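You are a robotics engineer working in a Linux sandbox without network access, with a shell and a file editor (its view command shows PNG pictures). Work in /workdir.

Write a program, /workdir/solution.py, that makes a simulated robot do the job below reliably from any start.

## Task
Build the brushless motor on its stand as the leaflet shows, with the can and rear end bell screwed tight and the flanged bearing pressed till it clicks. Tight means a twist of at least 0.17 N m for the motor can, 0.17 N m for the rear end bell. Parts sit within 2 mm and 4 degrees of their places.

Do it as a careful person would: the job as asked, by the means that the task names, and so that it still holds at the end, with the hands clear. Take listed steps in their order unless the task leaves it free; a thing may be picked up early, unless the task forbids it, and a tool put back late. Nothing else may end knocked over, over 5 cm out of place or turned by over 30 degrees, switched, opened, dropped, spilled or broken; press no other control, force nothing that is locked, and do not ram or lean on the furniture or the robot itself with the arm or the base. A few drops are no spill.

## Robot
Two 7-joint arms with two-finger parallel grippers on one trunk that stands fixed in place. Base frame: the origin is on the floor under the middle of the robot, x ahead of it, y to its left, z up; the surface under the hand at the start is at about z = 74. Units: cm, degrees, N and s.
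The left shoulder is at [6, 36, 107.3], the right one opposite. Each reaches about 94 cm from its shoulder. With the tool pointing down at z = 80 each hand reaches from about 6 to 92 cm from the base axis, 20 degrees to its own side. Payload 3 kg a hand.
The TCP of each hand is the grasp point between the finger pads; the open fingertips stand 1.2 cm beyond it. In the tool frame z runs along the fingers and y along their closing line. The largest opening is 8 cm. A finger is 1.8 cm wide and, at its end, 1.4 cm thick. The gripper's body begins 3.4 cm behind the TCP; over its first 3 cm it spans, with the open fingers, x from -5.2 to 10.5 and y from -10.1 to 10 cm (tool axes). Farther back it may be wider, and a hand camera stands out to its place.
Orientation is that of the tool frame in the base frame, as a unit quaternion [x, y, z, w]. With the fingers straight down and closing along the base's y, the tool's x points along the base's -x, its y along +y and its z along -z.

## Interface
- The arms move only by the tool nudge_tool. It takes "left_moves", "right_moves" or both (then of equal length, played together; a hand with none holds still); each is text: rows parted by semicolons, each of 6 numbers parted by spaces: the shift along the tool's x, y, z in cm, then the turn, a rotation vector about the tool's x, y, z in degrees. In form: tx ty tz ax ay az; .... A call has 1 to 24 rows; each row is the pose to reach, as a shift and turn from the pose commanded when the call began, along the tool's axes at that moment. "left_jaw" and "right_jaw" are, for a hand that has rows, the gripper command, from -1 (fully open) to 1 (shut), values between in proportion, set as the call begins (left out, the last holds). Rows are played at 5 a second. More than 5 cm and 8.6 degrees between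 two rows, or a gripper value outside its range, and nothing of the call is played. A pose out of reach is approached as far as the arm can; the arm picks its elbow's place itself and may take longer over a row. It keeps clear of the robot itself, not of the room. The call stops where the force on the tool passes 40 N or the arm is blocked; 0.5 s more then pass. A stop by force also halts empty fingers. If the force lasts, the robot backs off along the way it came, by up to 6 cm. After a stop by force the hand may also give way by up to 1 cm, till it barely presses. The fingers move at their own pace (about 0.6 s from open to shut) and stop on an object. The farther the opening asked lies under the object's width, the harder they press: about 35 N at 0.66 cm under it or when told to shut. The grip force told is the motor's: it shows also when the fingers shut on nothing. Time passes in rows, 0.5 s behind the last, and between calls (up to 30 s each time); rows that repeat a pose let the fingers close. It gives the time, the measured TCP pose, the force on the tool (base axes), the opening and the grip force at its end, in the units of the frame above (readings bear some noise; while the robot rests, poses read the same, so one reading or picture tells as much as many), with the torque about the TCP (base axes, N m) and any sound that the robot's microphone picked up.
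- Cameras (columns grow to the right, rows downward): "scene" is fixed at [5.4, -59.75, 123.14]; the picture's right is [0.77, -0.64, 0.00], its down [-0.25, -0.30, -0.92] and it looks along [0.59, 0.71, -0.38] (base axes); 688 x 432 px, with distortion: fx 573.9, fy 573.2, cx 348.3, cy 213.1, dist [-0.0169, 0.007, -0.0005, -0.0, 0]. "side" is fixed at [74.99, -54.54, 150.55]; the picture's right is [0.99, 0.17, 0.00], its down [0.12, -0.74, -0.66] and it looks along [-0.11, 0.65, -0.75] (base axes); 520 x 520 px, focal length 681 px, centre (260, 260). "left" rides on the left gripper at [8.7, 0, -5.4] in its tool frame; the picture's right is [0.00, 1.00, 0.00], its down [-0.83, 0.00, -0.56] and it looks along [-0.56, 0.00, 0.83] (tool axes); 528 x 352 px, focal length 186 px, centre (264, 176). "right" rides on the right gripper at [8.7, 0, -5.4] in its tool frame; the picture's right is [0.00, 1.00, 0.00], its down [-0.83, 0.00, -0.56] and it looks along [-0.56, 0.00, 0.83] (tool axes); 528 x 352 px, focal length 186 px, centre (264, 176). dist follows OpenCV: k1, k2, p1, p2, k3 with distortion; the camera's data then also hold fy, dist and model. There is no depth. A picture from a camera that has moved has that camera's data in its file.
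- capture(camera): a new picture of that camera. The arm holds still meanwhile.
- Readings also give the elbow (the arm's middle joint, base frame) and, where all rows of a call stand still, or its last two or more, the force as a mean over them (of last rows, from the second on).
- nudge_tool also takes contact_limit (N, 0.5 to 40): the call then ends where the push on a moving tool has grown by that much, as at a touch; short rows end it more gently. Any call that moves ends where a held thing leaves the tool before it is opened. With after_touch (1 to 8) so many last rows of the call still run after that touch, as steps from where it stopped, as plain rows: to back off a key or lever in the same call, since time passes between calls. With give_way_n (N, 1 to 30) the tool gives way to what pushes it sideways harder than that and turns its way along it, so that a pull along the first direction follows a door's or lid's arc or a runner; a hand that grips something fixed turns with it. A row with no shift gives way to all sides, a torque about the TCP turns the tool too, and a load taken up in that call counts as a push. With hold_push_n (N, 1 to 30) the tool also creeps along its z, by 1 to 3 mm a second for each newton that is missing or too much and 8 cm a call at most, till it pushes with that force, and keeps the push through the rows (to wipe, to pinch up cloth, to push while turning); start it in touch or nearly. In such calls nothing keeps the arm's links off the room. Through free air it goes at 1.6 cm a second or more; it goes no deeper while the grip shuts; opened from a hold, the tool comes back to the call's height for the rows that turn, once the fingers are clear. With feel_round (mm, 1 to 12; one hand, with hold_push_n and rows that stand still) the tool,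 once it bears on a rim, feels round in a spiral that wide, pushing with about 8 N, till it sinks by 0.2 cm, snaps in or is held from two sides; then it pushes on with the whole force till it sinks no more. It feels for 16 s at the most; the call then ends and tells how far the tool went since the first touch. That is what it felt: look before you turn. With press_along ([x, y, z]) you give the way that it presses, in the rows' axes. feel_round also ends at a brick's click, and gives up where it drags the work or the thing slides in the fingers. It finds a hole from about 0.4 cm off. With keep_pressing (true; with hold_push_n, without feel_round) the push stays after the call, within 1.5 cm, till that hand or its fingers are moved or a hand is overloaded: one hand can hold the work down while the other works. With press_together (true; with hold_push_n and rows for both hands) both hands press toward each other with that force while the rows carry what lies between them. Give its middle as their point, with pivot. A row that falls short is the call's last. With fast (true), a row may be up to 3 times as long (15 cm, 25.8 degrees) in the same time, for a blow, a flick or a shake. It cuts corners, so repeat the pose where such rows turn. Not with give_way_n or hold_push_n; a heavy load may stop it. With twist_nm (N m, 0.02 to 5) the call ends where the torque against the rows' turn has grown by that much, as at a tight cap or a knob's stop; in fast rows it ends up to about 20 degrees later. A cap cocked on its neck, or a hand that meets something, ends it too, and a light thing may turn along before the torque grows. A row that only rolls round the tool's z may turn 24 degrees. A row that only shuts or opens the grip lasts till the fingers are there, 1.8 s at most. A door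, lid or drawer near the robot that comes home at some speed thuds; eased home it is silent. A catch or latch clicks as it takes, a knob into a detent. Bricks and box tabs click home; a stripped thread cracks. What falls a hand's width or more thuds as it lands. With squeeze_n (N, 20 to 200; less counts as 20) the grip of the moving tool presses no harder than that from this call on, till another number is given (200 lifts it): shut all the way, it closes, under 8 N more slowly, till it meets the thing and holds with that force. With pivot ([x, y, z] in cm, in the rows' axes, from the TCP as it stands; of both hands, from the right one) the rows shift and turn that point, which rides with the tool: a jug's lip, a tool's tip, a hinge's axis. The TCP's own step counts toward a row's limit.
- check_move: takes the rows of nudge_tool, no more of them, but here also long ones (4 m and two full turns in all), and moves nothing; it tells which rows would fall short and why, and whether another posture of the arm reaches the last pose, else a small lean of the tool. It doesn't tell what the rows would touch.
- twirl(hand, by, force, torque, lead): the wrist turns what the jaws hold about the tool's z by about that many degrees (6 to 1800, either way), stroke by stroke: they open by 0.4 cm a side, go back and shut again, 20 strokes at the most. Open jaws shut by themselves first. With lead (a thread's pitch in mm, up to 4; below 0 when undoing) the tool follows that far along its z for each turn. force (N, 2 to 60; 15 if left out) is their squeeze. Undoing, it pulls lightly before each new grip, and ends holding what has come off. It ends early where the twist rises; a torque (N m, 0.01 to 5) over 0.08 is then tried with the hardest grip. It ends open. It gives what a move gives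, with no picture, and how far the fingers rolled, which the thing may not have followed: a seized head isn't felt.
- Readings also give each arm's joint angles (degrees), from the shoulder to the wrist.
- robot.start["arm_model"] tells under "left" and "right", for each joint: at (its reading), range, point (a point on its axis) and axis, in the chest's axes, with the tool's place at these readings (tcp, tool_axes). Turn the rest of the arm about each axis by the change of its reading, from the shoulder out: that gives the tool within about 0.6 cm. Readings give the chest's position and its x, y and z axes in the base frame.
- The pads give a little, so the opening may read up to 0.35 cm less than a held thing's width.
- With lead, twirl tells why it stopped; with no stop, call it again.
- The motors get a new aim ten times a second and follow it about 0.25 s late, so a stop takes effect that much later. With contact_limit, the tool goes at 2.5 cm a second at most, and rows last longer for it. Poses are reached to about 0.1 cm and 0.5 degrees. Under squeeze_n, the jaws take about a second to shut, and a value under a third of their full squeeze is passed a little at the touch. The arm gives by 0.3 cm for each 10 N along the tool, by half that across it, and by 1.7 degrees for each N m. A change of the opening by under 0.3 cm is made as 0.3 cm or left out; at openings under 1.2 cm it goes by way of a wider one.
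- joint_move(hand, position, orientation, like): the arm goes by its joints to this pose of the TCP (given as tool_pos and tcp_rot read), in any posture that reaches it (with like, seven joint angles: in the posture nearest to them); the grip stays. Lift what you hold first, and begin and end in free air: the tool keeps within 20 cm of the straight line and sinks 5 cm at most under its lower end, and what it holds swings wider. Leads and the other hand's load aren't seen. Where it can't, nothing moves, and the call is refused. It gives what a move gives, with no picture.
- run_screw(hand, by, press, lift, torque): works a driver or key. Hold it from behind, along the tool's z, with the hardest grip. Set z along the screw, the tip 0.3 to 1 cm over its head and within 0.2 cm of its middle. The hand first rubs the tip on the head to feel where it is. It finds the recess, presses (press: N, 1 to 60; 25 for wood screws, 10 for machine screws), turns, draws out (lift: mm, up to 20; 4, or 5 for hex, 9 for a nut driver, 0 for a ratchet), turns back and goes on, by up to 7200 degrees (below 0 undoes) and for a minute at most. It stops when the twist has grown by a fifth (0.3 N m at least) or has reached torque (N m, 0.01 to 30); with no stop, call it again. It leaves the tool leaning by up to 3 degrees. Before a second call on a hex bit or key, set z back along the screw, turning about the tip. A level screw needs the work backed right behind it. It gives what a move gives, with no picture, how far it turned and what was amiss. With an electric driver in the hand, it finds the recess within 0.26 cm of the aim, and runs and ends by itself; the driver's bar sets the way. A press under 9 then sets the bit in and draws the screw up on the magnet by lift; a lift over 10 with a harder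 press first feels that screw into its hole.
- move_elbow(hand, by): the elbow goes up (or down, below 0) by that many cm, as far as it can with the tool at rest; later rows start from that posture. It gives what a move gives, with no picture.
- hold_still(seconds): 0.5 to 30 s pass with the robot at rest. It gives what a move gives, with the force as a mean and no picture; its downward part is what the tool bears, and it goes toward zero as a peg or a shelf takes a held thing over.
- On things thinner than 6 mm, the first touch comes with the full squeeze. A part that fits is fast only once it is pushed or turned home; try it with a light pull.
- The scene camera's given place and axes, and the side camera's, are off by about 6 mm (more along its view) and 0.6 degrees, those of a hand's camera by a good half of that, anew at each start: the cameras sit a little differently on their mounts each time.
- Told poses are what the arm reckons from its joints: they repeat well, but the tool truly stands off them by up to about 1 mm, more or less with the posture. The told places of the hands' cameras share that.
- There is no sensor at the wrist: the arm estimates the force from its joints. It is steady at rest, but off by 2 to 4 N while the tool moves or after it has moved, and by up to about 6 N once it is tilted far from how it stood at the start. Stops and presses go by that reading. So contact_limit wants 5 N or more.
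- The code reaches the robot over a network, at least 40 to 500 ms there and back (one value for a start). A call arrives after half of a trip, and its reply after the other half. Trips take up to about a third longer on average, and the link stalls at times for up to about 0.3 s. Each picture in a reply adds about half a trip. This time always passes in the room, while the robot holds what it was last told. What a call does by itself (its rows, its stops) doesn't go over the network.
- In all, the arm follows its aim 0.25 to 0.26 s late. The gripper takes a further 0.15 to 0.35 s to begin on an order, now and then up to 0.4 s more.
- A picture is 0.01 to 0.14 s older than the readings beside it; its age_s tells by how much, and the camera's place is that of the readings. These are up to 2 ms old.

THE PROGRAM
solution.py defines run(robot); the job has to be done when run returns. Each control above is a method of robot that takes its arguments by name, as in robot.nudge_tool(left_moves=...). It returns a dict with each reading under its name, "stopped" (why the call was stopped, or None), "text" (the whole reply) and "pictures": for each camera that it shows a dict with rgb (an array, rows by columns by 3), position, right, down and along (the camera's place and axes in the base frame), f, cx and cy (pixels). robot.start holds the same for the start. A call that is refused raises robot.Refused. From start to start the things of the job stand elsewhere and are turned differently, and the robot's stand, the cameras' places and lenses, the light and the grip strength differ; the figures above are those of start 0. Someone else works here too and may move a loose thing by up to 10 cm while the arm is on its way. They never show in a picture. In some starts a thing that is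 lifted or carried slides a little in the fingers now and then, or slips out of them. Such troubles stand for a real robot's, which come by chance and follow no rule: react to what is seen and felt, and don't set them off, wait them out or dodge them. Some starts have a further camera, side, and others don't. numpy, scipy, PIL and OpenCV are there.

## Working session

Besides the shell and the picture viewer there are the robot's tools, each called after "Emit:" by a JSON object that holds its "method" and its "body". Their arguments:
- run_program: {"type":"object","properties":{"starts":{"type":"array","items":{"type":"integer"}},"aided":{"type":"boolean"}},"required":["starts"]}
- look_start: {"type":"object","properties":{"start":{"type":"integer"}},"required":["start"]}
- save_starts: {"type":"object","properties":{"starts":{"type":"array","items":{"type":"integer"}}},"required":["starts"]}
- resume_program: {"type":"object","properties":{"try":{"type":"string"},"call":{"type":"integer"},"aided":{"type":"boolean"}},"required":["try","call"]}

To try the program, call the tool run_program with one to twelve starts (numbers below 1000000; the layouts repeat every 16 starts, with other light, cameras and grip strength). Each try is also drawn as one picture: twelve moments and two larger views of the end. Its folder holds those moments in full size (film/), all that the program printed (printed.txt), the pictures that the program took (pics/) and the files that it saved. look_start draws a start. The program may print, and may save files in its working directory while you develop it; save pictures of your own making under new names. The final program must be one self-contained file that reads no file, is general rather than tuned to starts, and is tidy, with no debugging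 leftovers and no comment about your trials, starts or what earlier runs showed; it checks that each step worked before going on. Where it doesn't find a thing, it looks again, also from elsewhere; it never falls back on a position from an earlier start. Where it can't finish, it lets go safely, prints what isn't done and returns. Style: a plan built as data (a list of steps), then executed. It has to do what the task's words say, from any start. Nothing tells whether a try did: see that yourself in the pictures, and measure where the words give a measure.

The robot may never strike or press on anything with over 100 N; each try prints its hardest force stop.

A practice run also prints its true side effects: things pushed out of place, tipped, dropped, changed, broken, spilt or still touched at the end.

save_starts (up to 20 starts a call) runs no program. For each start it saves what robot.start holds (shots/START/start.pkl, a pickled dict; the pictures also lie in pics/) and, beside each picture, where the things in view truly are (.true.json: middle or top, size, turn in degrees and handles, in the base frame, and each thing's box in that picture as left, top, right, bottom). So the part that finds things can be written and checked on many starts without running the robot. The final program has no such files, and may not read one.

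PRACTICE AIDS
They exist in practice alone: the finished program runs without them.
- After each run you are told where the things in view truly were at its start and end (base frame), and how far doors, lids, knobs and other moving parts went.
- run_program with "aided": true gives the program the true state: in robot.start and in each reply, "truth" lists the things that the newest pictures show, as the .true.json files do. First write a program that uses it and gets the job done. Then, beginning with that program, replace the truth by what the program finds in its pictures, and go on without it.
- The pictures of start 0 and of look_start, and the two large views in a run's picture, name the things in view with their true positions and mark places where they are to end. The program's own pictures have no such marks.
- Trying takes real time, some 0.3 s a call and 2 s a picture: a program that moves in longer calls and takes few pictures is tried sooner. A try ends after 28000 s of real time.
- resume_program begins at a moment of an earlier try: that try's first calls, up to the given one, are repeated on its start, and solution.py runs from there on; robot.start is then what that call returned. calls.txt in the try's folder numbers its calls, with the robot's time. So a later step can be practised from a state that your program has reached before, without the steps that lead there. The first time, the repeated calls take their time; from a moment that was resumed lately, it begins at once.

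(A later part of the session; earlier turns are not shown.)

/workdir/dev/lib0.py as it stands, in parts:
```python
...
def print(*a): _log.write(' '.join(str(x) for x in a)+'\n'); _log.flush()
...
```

```bash
cd /workdir && ls && ls dev runs && cat dev/lib0.py && cat dev/e11.py
```

```text
dev
pics
runs
shots
solution.py
start0
v
dev:
e1.py
e10.py
e11.py
e2.py
e3.py
e4.py
e5.py
e6.py
e7.py
e8.py
e9.py
hand_overlay.py
lib0.py
mont.py

runs:
002_start0
003_start1
004_start1
005_start1
006_start1
007_start1
008_start1
009_start1
010_start1
011_start1
012_start1
013_start6
014_start10
015_start0
015_start1
015_start6
015_start9
import numpy as np, cv2, pickle, time
from scipy.spatial.transform import Rotation as Rot

DOWN = np.array([[-1.,0,0],[0,1,0],[0,0,-1]])
def Rz(a): return Rot.from_euler('z',a,degrees=True).as_matrix()
def Ry(a): return Rot.from_euler('y',a,degrees=True).as_matrix()
def Rx(a): return Rot.from_euler('x',a,degrees=True).as_matrix()

class Arm:
    def __init__(s, robot, name):
        s.r=robot; s.n=name; s.take(robot.start); s.sync()
    def take(s, rep):
        s.rep=rep
        s.p=np.array(rep[s.n+'_tool_pos'],float); s.R=Rot.from_quat(rep[s.n+'_tcp_rot']).as_matrix()
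        s.f=np.array(rep[s.n+'_ft_force']); s.m=np.array(rep[s.n+'_moment']); s.w=rep[s.n+'_gripper_width']
    def sync(s): s.cp=s.p.copy(); s.cR=s.R.copy()
    def rows(s, poses):
        out=[]
        for p,R in poses:
            t=s.cR.T@(p-s.cp); a=Rot.from_matrix(s.cR.T@R).as_rotvec(degrees=True)
            out.append(' '.join('%.4f'%v for v in (*t,*a)))
        return '; '.join(out)
    def call(s, poses, jaw=None, **kw):
        kw[s.n+'_moves']=s.rows(poses)
        if jaw is not None: kw[s.n+'_jaw']=jaw
        rep=s.r.nudge_tool(**kw); s.take(rep)
        if rep['stopped']: s.sync()
        else:
            s.cp,s.cR=np.array(poses[-1][0],float),poses[-1][1]
            if np.linalg.norm(s.cp-s.p)>1.0:
                print('SHORT',s.cp,s.p,extra(rep)); s.sync()
        if extra(rep): print('   >',extra(rep))
        return rep
    def go(s,p,R=None,step=4.0,turn=8.0,**kw):
        p=np.array(p,float); R=s.cR if R is None else R
        p0,R0=s.cp,s.cR
        rv=Rot.from_matrix(R0.T@R).as_rotvec()
        n=max(1,int(np.ceil(max(np.linalg.norm(p-p0)/step,np.degrees(np.linalg.norm(rv))/turn))))
        poses=[(p0+(p-p0)*i/n,R0@Rot.from_rotvec(rv*i/n).as_matrix()) for i in range(1,n+1)]
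        for i in range(0,n,20):
            rep=s.call(poses[i:i+20],**kw)
            if rep['stopped']: break
        return rep
CAM=np.array([8.7,0,-5.4])
def truth(rep): return {t['name']:t for t in rep.get('truth',[])}

KNOWN=('time:','left_','right_','chest ','left joints allow','right joints allow')
def extra(rep): return ' | '.join(l for l in rep['text'].split('\n') if not l.startswith(KNOWN))
def lookat(A,target,dist,yaw=0,pitch=0,save=None):
    Rt=Rz(yaw)@Ry(-pitch)@DOWN
    along=Rt@np.array([-0.5634,0,0.8262])
    A.go(np.array(target)-along*dist-Rt@CAM,Rt)
    return snap(A.r,A.n,save)
def snap(robot,cam,name=None):
    rep=robot.capture(camera=cam); pic=rep['pictures'][cam]
    if name:
        cv2.imwrite(name+'.png',pic['rgb'][:,:,::-1]); pickle.dump(rep,open(name+'.pkl','wb'))
    return rep
def jaw(w): return float(np.clip(1-w/4,-1,1))
def settle(A,p,R=None):
    p=np.array(p,float); A.go(p,R)
    for i in range(2):
        e=p-A.p
        if np.linalg.norm(e)<0.03: break
        A.call([(A.cp+e,A.cR)]*2)
def grip(A,j,n=1,**kw): return A.call([(A.cp,A.cR)]*n,jaw=j,**kw)
def show(A,tag,names=()):
    T=truth(A.rep)
    print(tag,'t',A.rep['time'],'p',A.p,'cmd',A.cp.round(2),'f',A.f,'m',A.m,'w',A.w,'gf',A.rep[A.n+'_grip_force'])
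    for n in names:
        if n in T: print('      ',n,T[n]['centre'],T[n]['yaw'],T[n]['tilt'],T[n]['foot_top_z'])
_log=open('log.txt','w')
def print(*a): _log.write(' '.join(str(x) for x in a)+'\n'); _log.flush()
def extra(rep): return ' | '.join(l for l in rep['text'].split('\n') if not l.startswith(KNOWN)).replace('the commanded pose now lies on the row\'s line, as far along as the tool got','').replace('the force on the tool changed by as much as was asked','TOUCH')
def yaw_of(R): return np.degrees(np.arctan2(-R[1,0],-R[0,0]))
def roll(A,by,dz=0,step=20,**kw):
    n=int(np.ceil(abs(by)/step)); p0,R0=A.cp,A.cR
    return A.call([(p0+np.array([0,0,dz*i/n]),R0@Rz(by*i/n)) for i in range(1,n+1)],**kw)
def tw(A,names):
    T=truth(A.rep)
    return ' '.join('%s %s %s/%s'%(n[:9],T[n]['yaw'],T[n]['foot_top_z'][0],T[n]['tilt']) for n in names if n in T)
def goy(A,p,yaw,lean=0):
    y0=getattr(A,'yaw',0)
    while abs(yaw-y0)>150:
        y0+=np.sign(yaw-y0)*90; A.go(A.cp,Rz(y0)@DOWN,turn=8)
    A.go(p,Rz(yaw)@Ry(lean)@DOWN); A.yaw=yaw
def run(robot):
    L=Arm(robot,'left'); R=Arm(robot,'right')
    T=truth(robot.start); out=[]
    def shot(A,tag):
        rep=robot.capture(camera=A.n)
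        out.append(dict(tag=tag,hand=A.n,pic=rep['pictures'][A.n],truth=rep['truth'],read={k:v for k,v in A.rep.items() if k not in('pictures','truth','text')}))
    b=np.array(T['blue parts board']['centre'])
    L.go([40,40,105]); R.go([40,-40,105])
    for A,s in ((L,1),(R,-1)):
        goy(A,[50,s*15,104],0,20); shot(A,'over')
        goy(A,[b[0]-4,b[1]+s*11,92],0); shot(A,'A')
        goy(A,[b[0]+2,b[1]+s*18,92],s*85); shot(A,'D')
        goy(A,[b[0],b[1]+s*14,92],-s*90); shot(A,'B')
        goy(A,[b[0]+1,b[1]+s*11,92],-s*170); shot(A,'C')
        if CAL:
            c=T['large bearing' if s>0 else 'sensor board']['centre']
            A.go([c[0],c[1],92])
            for yaw in (-170,-85,0,85):
                goy(A,[c[0],c[1],83.5],s*yaw); shot(A,'cal')
            goy(A,[c[0],c[1],88],0,25); shot(A,'cal')
            goy(A,[c[0]+3,c[1],88],0,-20); shot(A,'cal')
            goy(A,[c[0],c[1],92],0)
        goy(A,[40,s*40,105],0)
    pickle.dump(dict(start={k:v for k,v in robot.start.items() if k!='pictures'},views=out),open('data.pkl','wb'))
```

```bash
cd /workdir && cat dev/mont.py && cat dev/hand_overlay.py && ls shots/0 shots/0/pics && cat shots/0/pics/000_right.true.json | head -80
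```

```text
import sys
from PIL import Image, ImageDraw
# usage: mont.py out cols scale rot files...
out,cols,scale,rot=sys.argv[1],int(sys.argv[2]),float(sys.argv[3]),int(sys.argv[4])
ims=[]
for f in sys.argv[5:]:
    box=None
    if ':' in f:
        f,b=f.split(':'); box=tuple(map(int,b.split(',')))
    im=Image.open(f).convert('RGB')
    if box: im=im.crop(box)
    im=im.rotate(rot,expand=True); im=im.resize((int(im.width*scale),int(im.height*scale)),Image.LANCZOS)
    ImageDraw.Draw(im).text((3,3),f.split('/')[-1],fill=(255,255,0)); ims.append(im)
w=max(i.width for i in ims); h=max(i.height for i in ims)
M=Image.new('RGB',(w*cols,h*((len(ims)+cols-1)//cols)))
for k,i in enumerate(ims): M.paste(i,(w*(k%cols),h*(k//cols)))
M.save(out)
import pickle,numpy as np,cv2,itertools
from scipy.spatial.transform import Rotation as Rot
P='runs/014_start10/'
B=[((-.9,4,-1),(.9,5.4,1.2)),((-.9,-5.4,-1),(.9,-4,1.2)),((-1.05,4,-3.4),(1.05,6.7,-1)),((-2.2,-10.2,-6),(2.2,10.2,-3.4)),((-3.2,-10.4,-10),(3.2,10.4,-6)),((-5.3,-2.3,-9.5),(-2.5,2.3,-4.5)),((7.7,-1.3,-8.2),(11.2,1.3,-4.7)),((2.5,-.7,-11),(8.5,.7,-6.5))]
ims=[]
for k in range(3):
    r=pickle.load(open(P+'r%d.pkl'%k,'rb')); p=np.array(r['right_tool_pos']); R=Rot.from_quat(r['right_tcp_rot']).as_matrix()
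    for c,n in (('scene','h'),('side','g')):
        pic=pickle.load(open(P+'%s%d.pkl'%(n,k),'rb'))['pictures'][c]
        Rc=np.stack([pic['right'],pic['down'],pic['along']],1)
        def pr(X):
            q=(p+np.array(X)@R.T-pic['position'])@Rc; return np.array([pic['cx'],pic['cy']])+pic['f']*q[...,:2]/q[...,2:]
        c0=pr([0,0,-9]); h=pic['f']/np.linalg.norm(p-pic['position'])*17
        s=560/(2*h); M=np.array([[s,0,280-s*c0[0]],[0,s,280-s*c0[1]]])
        im=cv2.warpAffine(pic['rgb'],M,(560,560),flags=cv2.INTER_CUBIC)
        for lo,hi in B:
            V=np.array(list(itertools.product(*zip(lo,hi)))); U=(pr(V)-c0)*s+280
            for i in range(8):
                for b in (1,2,4):
                    if not i&b: cv2.line(im,tuple(U[i].astype(int)),tuple(U[i|b].astype(int)),(255,0,255),1,cv2.LINE_AA)
        ims.append(im)
cv2.imwrite('v/a.png',np.vstack([np.hstack(ims[0::2]),np.hstack(ims[1::2])])[:,:,::-1])
shots/0:
pics
start.pkl

shots/0/pics:
000_left.json
000_left.png
000_left.true.json
000_right.json
000_right.png
000_right.true.json
000_scene.json
000_scene.png
000_scene.true.json
000_side.json
000_side.png
000_side.true.json
{"time_s": 0.0, "things": [{"name": "motor stand", "centre": [48.2, -5.6, 76.7], "size": [9.0, 7.6, 3.8], "yaw": 50.0, "tilt": 0, "foot_top_z": [74.8, 78.6], "box": [319, 19, 391, 102]}, {"name": "front end bell", "centre": [60.2, 5.3, 75.6], "size": [5.0, 4.2, 1.6], "yaw": 7.0, "tilt": 0, "foot_top_z": [74.8, 76.4], "box": [378, 121, 407, 147]}, {"name": "large bearing", "centre": [66.7, 21.6, 75.7], "size": [2.2, 2.2, 0.7], "yaw": -88.0, "tilt": 0, "foot_top_z": [75.4, 76.1], "box": [449, 159, 463, 169]}, {"name": "rotor", "centre": [57.5, 13.8, 79.8], "size": [2.3, 2.3, 10.0], "yaw": -88.0, "tilt": 0, "foot_top_z": [74.8, 84.8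], "box": [447, 121, 495, 143]}, {"name": "stator", "centre": [67.4, 3.9, 77.2], "size": [4.0, 4.0, 4.8], "yaw": -51.0, "tilt": 0, "foot_top_z": [74.8, 79.6], "box": [363, 157, 393, 183]}, {"name": "sensor board", "centre": [67.7, -12.4, 75.9], "size": [4.0, 4.0, 0.5], "yaw": -88.0, "tilt": 0, "foot_top_z": [75.7, 76.2], "box": [290, 160, 309, 176]}, {"name": "motor can", "centre": [78.6, -16.0, 76.5], "size": [5.0, 5.0, 6.3], "yaw": 14.0, "tilt": 90, "foot_top_z": [73.8, 79.2], "box": [266, 195, 295, 219]}, {"name": "rear end bell", "centre": [74.8, 16.0, 75.4], "size": [5.0, 5.0, 1.8], "yaw": 122.0, "tilt": 12, "foot_top_z": [73.8, 77.0], "box": [399, 182, 426, 201]}, {"name": "flanged bearing", "centre": [58.2, -12.6, 75.7], "size": [1.9, 1.9, 0.7], "yaw": -88.0, "tilt": 0, "foot_top_z": [75.4, 76.1], "box": [299, 121, 309, 131]}, {"name": "blue parts board", "centre": [59.7, 4.4, 75.6], "size": [42.0, 28.0, 3.2], "yaw": -88.0, "tilt": 0, "foot_top_z": [74.0, 77.2], "box": [280, 43, 528, 189]}, {"name": "motor leaflet", "centre": [91.6, -6.0, 87.3], "size": [42.0, 19.3, 26.5], "yaw": -94.0, "tilt": 0, "foot_top_z": [74.0, 100.5], "box": [228, 206, 413, 338]}]}
```

Emit:
{"method": "run_program", "body": {"starts": [2,3,4,5,7,8,10,11,12,13,14,15], "aided": true}}

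```text
start 2: the program ran to its end; ended at 60 s after 28 calls; force stops 0; side effects: none; picture: runs/016_start2/film.png
truly, at the start (base frame, cm): motor stand middle [64.1, 1.4, 76.7], turned 53.0 degrees; front end bell middle [81.5, 17.3, 75.5], turned -19.0 degrees; large bearing middle [74.6, 25.6, 75.7], turned -91.0 degrees; rotor middle [65.0, 18.2, 79.8], turned -91.0 degrees; stator middle [61.9, 28.2, 77.2], turned 15.0 degrees; sensor board middle [74.2, -8.4, 75.9], turned -91.0 degrees; motor can middle [88.0, -3.4, 76.5], turned 132.0 degrees; rear end bell middle [56.7, 13.7, 75.7], turned -177.0 degrees; flanged bearing middle [64.7, -8.3, 75.7], turned -91.0 degrees; blue parts board middle [66.9, 8.7, 75.6], turned -91.0 degrees
truly, at the end (base frame, cm): motor stand middle [64.1, 1.4, 76.7], turned 53.0 degrees; front end bell middle [81.5, 17.3, 75.5], turned -19.0 degrees; large bearing middle [74.6, 25.6, 75.7], turned -91.0 degrees; rotor middle [65.0, 18.2, 79.8], turned -91.0 degrees; stator middle [61.9, 28.2, 77.2], turned 15.0 degrees; sensor board middle [74.2, -8.4, 75.9], turned -91.0 degrees; motor can middle [88.0, -3.4, 76.5], turned 132.0 degrees; rear end bell middle [56.7, 13.7, 75.7], turned -177.0 degrees; flanged bearing middle [64.7, -8.3, 75.7], turned -91.0 degrees

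start 3: the program ran to its end; ended at 51 s after 28 calls; force stops 0; side effects: none; picture: runs/016_start3/film.png
truly, at the start (base frame, cm): motor stand middle [59.5, -8.0, 76.7], turned 56.0 degrees; front end bell middle [59.0, 2.5, 75.6], turned 9.0 degrees; large bearing middle [77.6, 27.1, 75.7], turned -89.0 degrees; rotor middle [68.2, 19.5, 79.8], turned -89.0 degrees; stator middle [65.8, 30.3, 77.2], turned 140.0 degrees; sensor board middle [78.0, -6.9, 75.9], turned -89.0 degrees; motor can middle [60.9, 13.5, 77.3], turned 135.0 degrees; rear end bell middle [85.2, -9.2, 75.4], turned 0.0 degrees; flanged bearing middle [68.5, -7.0, 75.7], turned -89.0 degrees; blue parts board middle [70.3, 10.0, 75.6], turned -89.0 degrees
truly, at the end (base frame, cm): motor stand middle [59.5, -8.0, 76.7], turned 56.0 degrees; front end bell middle [59.0, 2.5, 75.6], turned 9.0 degrees; large bearing middle [77.6, 27.1, 75.7], turned -89.0 degrees; rotor middle [68.2, 19.5, 79.8], turned -89.0 degrees; stator middle [65.8, 30.3, 77.2], turned 140.0 degrees; sensor board middle [78.0, -6.9, 75.9], turned -89.0 degrees; motor can middle [60.9, 13.5, 77.3], turned 135.0 degrees; rear end bell middle [85.2, -9.2, 75.4], turned 0.0 degrees; flanged bearing middle [68.5, -7.0, 75.7], turned -89.0 degrees

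start 4: the program ran to its end; ended at 48 s after 28 calls; force stops 0; side effects: none; picture: runs/016_start4/film.png
truly, at the start (base frame, cm): motor stand middle [50.2, -9.0, 76.7], turned -77.0 degrees; front end bell middle [73.9, 18.1, 75.6], turned -136.0 degrees; large bearing middle [67.7, 25.2, 75.7], turned -91.0 degrees; rotor middle [58.1, 17.8, 79.8], turned -91.0 degrees; stator middle [49.9, 27.0, 77.2], turned 116.0 degrees; sensor board middle [67.3, -8.8, 75.9], turned -91.0 degrees; motor can middle [76.3, 23.5, 76.9], turned -78.0 degrees; rear end bell middle [75.3, 6.7, 75.4], turned -116.0 degrees; flanged bearing middle [57.8, -8.7, 75.7], turned -91.0 degrees; blue parts board middle [60.0, 8.2, 75.6], turned -91.0 degrees
truly, at the end (base frame, cm): motor stand middle [50.2, -9.0, 76.7], turned -77.0 degrees; front end bell middle [73.9, 18.1, 75.6], turned -136.0 degrees; large bearing middle [67.7, 25.2, 75.7], turned -91.0 degrees; rotor middle [58.1, 17.8, 79.8], turned -91.0 degrees; stator middle [49.9, 27.0, 77.2], turned 116.0 degrees; sensor board middle [67.3, -8.8, 75.9], turned -91.0 degrees; motor can middle [76.3, 23.5, 76.9], turned -78.0 degrees; rear end bell middle [75.3, 6.7, 75.4], turned -116.0 degrees; flanged bearing middle [57.8, -8.7, 75.7], turned -91.0 degrees

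start 5: the program ran to its end; ended at 60 s after 28 calls; force stops 0; side effects: none; picture: runs/016_start5/film.png
truly, at the start (base frame, cm): motor stand middle [75.7, 7.5, 76.7], turned -89.0 degrees; front end bell middle [64.7, 9.5, 75.6], turned 168.0 degrees; large bearing middle [77.8, 24.6, 75.7], turned -89.0 degrees; rotor middle [68.5, 16.8, 79.8], turned -89.0 degrees; stator middle [59.9, 24.1, 77.2], turned 82.0 degrees; sensor board middle [78.6, -9.4, 75.9], turned -89.0 degrees; motor can middle [89.3, 24.3, 76.5], turned 24.0 degrees; rear end bell middle [61.4, -4.1, 75.7], turned 18.0 degrees; flanged bearing middle [69.1, -9.7, 75.7], turned -89.0 degrees; blue parts board middle [70.7, 7.4, 75.6], turned -89.0 degrees
truly, at the end (base frame, cm): motor stand middle [75.7, 7.5, 76.7], turned -89.0 degrees; front end bell middle [64.7, 9.5, 75.6], turned 168.0 degrees; large bearing middle [77.8, 24.6, 75.7], turned -89.0 degrees; rotor middle [68.5, 16.8, 79.8], turned -89.0 degrees; stator middle [59.9, 24.1, 77.2], turned 82.0 degrees; sensor board middle [78.6, -9.4, 75.9], turned -89.0 degrees; motor can middle [89.3, 24.3, 76.5], turned 24.0 degrees; rear end bell middle [61.4, -4.1, 75.7], turned 18.0 degrees; flanged bearing middle [69.1, -9.7, 75.7], turned -89.0 degrees

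start 7: the program ran to its end; ended at 58 s after 28 calls; force stops 0; side effects: none; picture: runs/016_start7/film.png
truly, at the start (base frame, cm): motor stand middle [80.2, -6.2, 76.7], turned -140.0 degrees; front end bell middle [60.6, -3.7, 75.6], turned 180.0 degrees; large bearing middle [76.2, 15.2, 75.7], turned -90.0 degrees; rotor middle [66.7, 7.7, 79.8], turned -90.0 degrees; stator middle [84.1, 14.8, 76.9], turned 100.0 degrees; sensor board middle [76.2, -18.8, 75.9], turned -90.0 degrees; motor can middle [58.3, 6.9, 77.3], turned -16.0 degrees; rear end bell middle [67.6, -2.3, 75.7], turned 174.0 degrees; flanged bearing middle [66.7, -18.8, 75.7], turned -90.0 degrees; blue parts board middle [68.7, -1.8, 75.6], turned -90.0 degrees
truly, at the end (base frame, cm): motor stand middle [80.2, -6.2, 76.7], turned -140.0 degrees; front end bell middle [60.6, -3.7, 75.6], turned 180.0 degrees; large bearing middle [76.2, 15.2, 75.7], turned -90.0 degrees; rotor middle [66.7, 7.7, 79.8], turned -90.0 degrees; stator middle [84.1, 14.8, 76.9], turned 100.0 degrees; sensor board middle [76.2, -18.8, 75.9], turned -90.0 degrees; motor can middle [58.3, 6.9, 77.3], turned -16.0 degrees; rear end bell middle [67.6, -2.3, 75.7], turned 174.0 degrees; flanged bearing middle [66.7, -18.8, 75.7], turned -90.0 degrees

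start 8: the program ran to its end; ended at 54 s after 28 calls; force stops 0; side effects: none; picture: runs/016_start8/film.png
truly, at the start (base frame, cm): motor stand middle [55.4, -4.2, 76.7], turned 45.0 degrees; front end bell middle [80.6, 8.0, 75.3], turned -154.0 degrees; large bearing middle [71.4, 16.2, 75.7], turned -80.0 degrees; rotor middle [63.3, 7.2, 79.8], turned -80.0 degrees; stator middle [57.9, 15.7, 77.2], turned -107.0 degrees; sensor board middle [77.2, -17.3, 75.9], turned -80.0 degrees; motor can middle [70.7, 4.8, 77.3], turned 142.0 degrees; rear end bell middle [57.0, -15.1, 75.7], turned -66.0 degrees; flanged bearing middle [67.8, -18.9, 75.7], turned -80.0 degrees; blue parts board middle [66.9, -1.9, 75.6], turned -80.0 degrees
truly, at the end (base frame, cm): motor stand middle [55.4, -4.2, 76.7], turned 45.0 degrees; front end bell middle [80.6, 8.0, 75.3], turned -154.0 degrees; large bearing middle [71.4, 16.2, 75.7], turned -80.0 degrees; rotor middle [63.3, 7.2, 79.8], turned -80.0 degrees; stator middle [57.9, 15.7, 77.2], turned -107.0 degrees; sensor board middle [77.2, -17.3, 75.9], turned -80.0 degrees; motor can middle [70.7, 4.8, 77.3], turned 142.0 degrees; rear end bell middle [57.0, -15.1, 75.7], turned -66.0 degrees; flanged bearing middle [67.8, -18.9, 75.7], turned -80.0 degrees

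start 10: the program ran to its end; ended at 54 s after 28 calls; force stops 0; side effects: none; picture: runs/016_start10/film.png
truly, at the start (base frame, cm): motor stand middle [73.2, 5.1, 76.7], turned -30.0 degrees; front end bell middle [57.6, 29.6, 75.6], turned 176.0 degrees; large bearing middle [75.4, 30.3, 75.7], turned -97.0 degrees; rotor middle [65.1, 24.0, 79.8], turned -97.0 degrees; stator middle [68.9, 39.9, 76.0], turned -1.0 degrees; sensor board middle [71.3, -3.4, 75.9], turned -97.0 degrees; motor can middle [80.5, 23.1, 77.3], turned -175.0 degrees; rear end bell middle [60.9, 8.7, 75.7], turned -79.0 degrees; flanged bearing middle [61.9, -2.3, 75.7], turned -97.0 degrees; blue parts board middle [65.9, 14.3, 75.6], turned -97.0 degrees; motor leaflet middle [96.2, 14.1, 87.3], turned -93.0 degrees
truly, at the end (base frame, cm): motor stand middle [73.2, 5.1, 76.7], turned -30.0 degrees; front end bell middle [57.6, 29.6, 75.6], turned 176.0 degrees; large bearing middle [75.4, 30.3, 75.7], turned -97.0 degrees; rotor middle [65.1, 24.0, 79.8], turned -97.0 degrees; stator middle [68.9, 39.9, 76.0], turned -1.0 degrees; sensor board middle [71.3, -3.4, 75.9], turned -97.0 degrees; motor can middle [80.5, 23.1, 77.3], turned -175.0 degrees; rear end bell middle [60.9, 8.7, 75.7], turned -79.0 degrees; flanged bearing middle [61.9, -2.3, 75.7], turned -97.0 degrees

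start 11: the program ran to its end; ended at 56 s after 28 calls; force stops 0; side effects: none; picture: runs/016_start11/film.png
truly, at the start (base frame, cm): motor stand middle [67.2, -3.4, 76.7], turned -2.0 degrees; front end bell middle [57.6, 16.2, 75.5], turned 90.0 degrees; large bearing middle [72.2, 12.2, 75.7], turned -89.0 degrees; rotor middle [62.8, 4.4, 79.8], turned -89.0 degrees; stator middle [54.5, 2.1, 77.2], turned 49.0 degrees; sensor board middle [72.9, -21.8, 75.9], turned -89.0 degrees; motor can middle [68.7, -14.2, 77.3], turned 107.0 degrees; rear end bell middle [57.8, -9.6, 75.7], turned 103.0 degrees; flanged bearing middle [63.4, -22.0, 75.7], turned -89.0 degrees; blue parts board middle [65.0, -5.0, 75.6], turned -89.0 degrees
truly, at the end (base frame, cm): motor stand middle [67.2, -3.4, 76.7], turned -2.0 degrees; front end bell middle [57.6, 16.2, 75.5], turned 90.0 degrees; large bearing middle [72.2, 12.2, 75.7], turned -89.0 degrees; rotor middle [62.8, 4.4, 79.8], turned -89.0 degrees; stator middle [54.5, 2.1, 77.2], turned 49.0 degrees; sensor board middle [72.9, -21.8, 75.9], turned -89.0 degrees; motor can middle [68.7, -14.2, 77.3], turned 107.0 degrees; rear end bell middle [57.8, -9.6, 75.7], turned 103.0 degrees; flanged bearing middle [63.4, -22.0, 75.7], turned -89.0 degrees

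start 12: the program ran to its end; ended at 47 s after 28 calls; force stops 0; side effects: none; picture: runs/016_start12/film.png
truly, at the start (base frame, cm): motor stand middle [78.8, 11.6, 76.7], turned 4.0 degrees; front end bell middle [57.6, 10.4, 75.6], turned -142.0 degrees; large bearing middle [74.9, 21.9, 75.7], turned -95.0 degrees; rotor middle [64.8, 15.2, 79.8], turned -95.0 degrees; stator middle [58.6, 22.1, 77.2], turned -121.0 degrees; sensor board middle [72.1, -11.9, 75.9], turned -95.0 degrees; motor can middle [61.3, 2.6, 77.3], turned 71.0 degrees; rear end bell middle [55.9, -5.4, 75.7], turned -78.0 degrees; flanged bearing middle [62.6, -11.2, 75.7], turned -95.0 degrees; blue parts board middle [66.0, 5.6, 75.6], turned -95.0 degrees; motor leaflet middle [96.3, 3.0, 87.3], turned -87.0 degrees
truly, at the end (base frame, cm): motor stand middle [78.8, 11.6, 76.7], turned 4.0 degrees; front end bell middle [57.6, 10.4, 75.6], turned -142.0 degrees; large bearing middle [74.9, 21.9, 75.7], turned -95.0 degrees; rotor middle [64.8, 15.2, 79.8], turned -95.0 degrees; stator middle [58.6, 22.1, 77.2], turned -121.0 degrees; sensor board middle [72.1, -11.9, 75.9], turned -95.0 degrees; motor can middle [61.3, 2.6, 77.3], turned 71.0 degrees; rear end bell middle [55.9, -5.4, 75.7], turned -78.0 degrees; flanged bearing middle [62.6, -11.2, 75.7], turned -95.0 degrees

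start 13: the program ran to its end; ended at 58 s after 28 calls; force stops 0; side effects: none; picture: runs/016_start13/film.png
truly, at the start (base frame, cm): motor stand middle [58.3, 31.4, 76.7], turned -139.0 degrees; front end bell middle [54.1, 18.0, 75.6], turned -61.0 degrees; large bearing middle [70.0, 32.7, 75.7], turned -80.0 degrees; rotor middle [62.0, 23.6, 79.8], turned -80.0 degrees; stator middle [72.4, 25.0, 77.2], turned -11.0 degrees; sensor board middle [76.1, -0.8, 75.9], turned -80.0 degrees; motor can middle [80.6, 10.2, 77.3], turned 60.0 degrees; rear end bell middle [58.3, 1.9, 75.7], turned 97.0 degrees; flanged bearing middle [66.7, -2.5, 75.7], turned -80.0 degrees; blue parts board middle [65.7, 14.6, 75.6], turned -80.0 degrees
truly, at the end (base frame, cm): motor stand middle [58.3, 31.4, 76.7], turned -139.0 degrees; front end bell middle [54.1, 18.0, 75.6], turned -61.0 degrees; large bearing middle [70.0, 32.7, 75.7], turned -80.0 degrees; rotor middle [62.0, 23.6, 79.8], turned -80.0 degrees; stator middle [72.4, 25.0, 77.2], turned -11.0 degrees; sensor board middle [76.1, -0.8, 75.9], turned -80.0 degrees; motor can middle [80.6, 10.2, 77.3], turned 60.0 degrees; rear end bell middle [58.3, 1.9, 75.7], turned 97.0 degrees; flanged bearing middle [66.7, -2.5, 75.7], turned -80.0 degrees

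start 14: the program ran to its end; ended at 54 s after 28 calls; force stops 0; side effects: none; picture: runs/016_start14/film.png
truly, at the start (base frame, cm): motor stand middle [52.8, 16.0, 76.7], turned -173.0 degrees; front end bell middle [53.1, -5.3, 75.6], turned -102.0 degrees; large bearing middle [70.1, 16.1, 75.7], turned -89.0 degrees; rotor middle [60.8, 8.4, 79.8], turned -89.0 degrees; stator middle [75.0, 8.5, 77.2], turned 90.0 degrees; sensor board middle [70.9, -17.9, 75.9], turned -89.0 degrees; motor can middle [52.8, 3.4, 77.3], turned 136.0 degrees; rear end bell middle [78.7, -14.1, 75.4], turned -39.0 degrees; flanged bearing middle [61.4, -18.1, 75.7], turned -89.0 degrees; blue parts board middle [63.0, -1.1, 75.6], turned -89.0 degrees; motor leaflet middle [96.3, -5.4, 87.3], turned -92.0 degrees
truly, at the end (base frame, cm): motor stand middle [52.8, 16.0, 76.7], turned -173.0 degrees; front end bell middle [53.1, -5.3, 75.6], turned -102.0 degrees; large bearing middle [70.1, 16.1, 75.7], turned -89.0 degrees; rotor middle [60.8, 8.4, 79.8], turned -89.0 degrees; stator middle [75.0, 8.5, 77.2], turned 90.0 degrees; sensor board middle [70.9, -17.9, 75.9], turned -89.0 degrees; motor can middle [52.8, 3.4, 77.3], turned 136.0 degrees; rear end bell middle [78.7, -14.1, 75.4], turned -39.0 degrees; flanged bearing middle [61.4, -18.1, 75.7], turned -89.0 degrees

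start 15: the program ran to its end; ended at 50 s after 28 calls; force stops 0; side effects: none; picture: runs/016_start15/film.png
truly, at the start (base frame, cm): motor stand middle [59.4, -1.7, 76.7], turned 54.0 degrees; front end bell middle [75.5, 11.2, 75.6], turned -73.0 degrees; large bearing middle [69.9, 14.4, 75.7], turned -91.0 degrees; rotor middle [60.3, 7.0, 79.8], turned -91.0 degrees; stator middle [60.4, 14.5, 77.2], turned -91.0 degrees; sensor board middle [69.5, -19.6, 75.9], turned -91.0 degrees; motor can middle [71.1, 0.1, 77.3], turned 140.0 degrees; rear end bell middle [52.4, 13.5, 75.7], turned 9.0 degrees; flanged bearing middle [60.0, -19.5, 75.7], turned -91.0 degrees; blue parts board middle [62.2, -2.5, 75.6], turned -91.0 degrees
truly, at the end (base frame, cm): motor stand middle [59.4, -1.7, 76.7], turned 54.0 degrees; front end bell middle [75.5, 11.2, 75.6], turned -73.0 degrees; large bearing middle [69.9, 14.4, 75.7], turned -91.0 degrees; rotor middle [60.3, 7.0, 79.8], turned -91.0 degrees; stator middle [60.4, 14.5, 77.2], turned -91.0 degrees; sensor board middle [69.5, -19.6, 75.9], turned -91.0 degrees; motor can middle [71.1, 0.1, 77.3], turned 140.0 degrees; rear end bell middle [52.4, 13.5, 75.7], turned 9.0 degrees; flanged bearing middle [60.0, -19.5, 75.7], turned -91.0 degrees
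```

```bash
cd /workdir && cat > dev/data.py <<'E'
import pickle,glob,numpy as np
def load(s):
    f=glob.glob('/workdir/runs/01[56]_start%d/data.pkl'%s)[0]
    return pickle.load(open(f,'rb'))
E
cat runs/016_*/log.txt | sort | uniq -c | head; cd dev && python -c "
from data import *
import cv2
for s in (0,2):
    d=load(s); ims=[v['pic']['rgb'] for v in d['views'] if v['tag']!='cal']
    ims=ims+[np.zeros_like(ims[0])]*2
    cv2.imwrite('../v/s%d.png'%s,np.vstack([np.hstack(ims[i:i+3]) for i in range(0,12,3)])[:,:,::-1])
d=load(0); ims=[v['pic']['rgb'] for v in d['views'] if v['tag']=='cal']
cv2.imwrite('../v/a.png',np.vstack([np.hstack(ims[i:i+3]) for i in range(0,12,3)])[:,:,::-1])
print({k:(v if k!='rgb' else v.shape) for k,v in d['views'][0]['pic'].items()})
print(d['views'][0]['read'])
"
```

```text
{'position': array([ 43.67,  14.91, 111.92]), 'right': array([-7.e-04,  1.e+00, -1.e-04]), 'down': array([9.687e-01, 6.000e-04, 2.483e-01]), 'along': array([ 2.483e-01,  1.000e-04, -9.687e-01]), 'f': 186.3, 'cx': 264.0, 'cy': 176.0, 'age_s': 0.049, 'rgb': (352, 528, 3)}
{'stopped': None, 'time': 7.8, 'left_tool_pos': [49.99, 15.06, 103.99], 'left_tcp_rot': [-0.001, 0.985, 0.0, -0.173], 'left_ft_force': [-0.4, 0.0, -2.6], 'left_moment': [0.02, -0.01, 0.12], 'left_gripper_width': 8.0, 'left_grip_force': 0.1, 'left_joint angles': [12.0, 2.4, 10.7, 118.0, 7.3, 78.2, 20.2], 'left_elbow': [14.9, 32.5, 138.5], 'right_tool_pos': [39.98, -40.02, 104.98], 'right_tcp_rot': [0.0, 1.0, 0.0, 0.0], 'right_ft_force': [0.3, 0.8, 0.3], 'right_moment': [-0.19, 0.27, 0.1], 'right_gripper_width': 8.0, 'right_grip_force': 0.0, 'right_joint angles': [1.7, -36.5, -8.1, 156.0, -5.6, 60.3, -2.1], 'right_elbow': [-6.19, -37.51, 137.59], "left joints allow a turn about the tool's z of": [220.0,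 -90.0], 'chest position': [0.0, -0.01, 107.29], 'chest axes': [[1.0, 0.0, 0.0], [0.0, 1.0, 0.0], [0.0, 0.0, 1.0]]}
```

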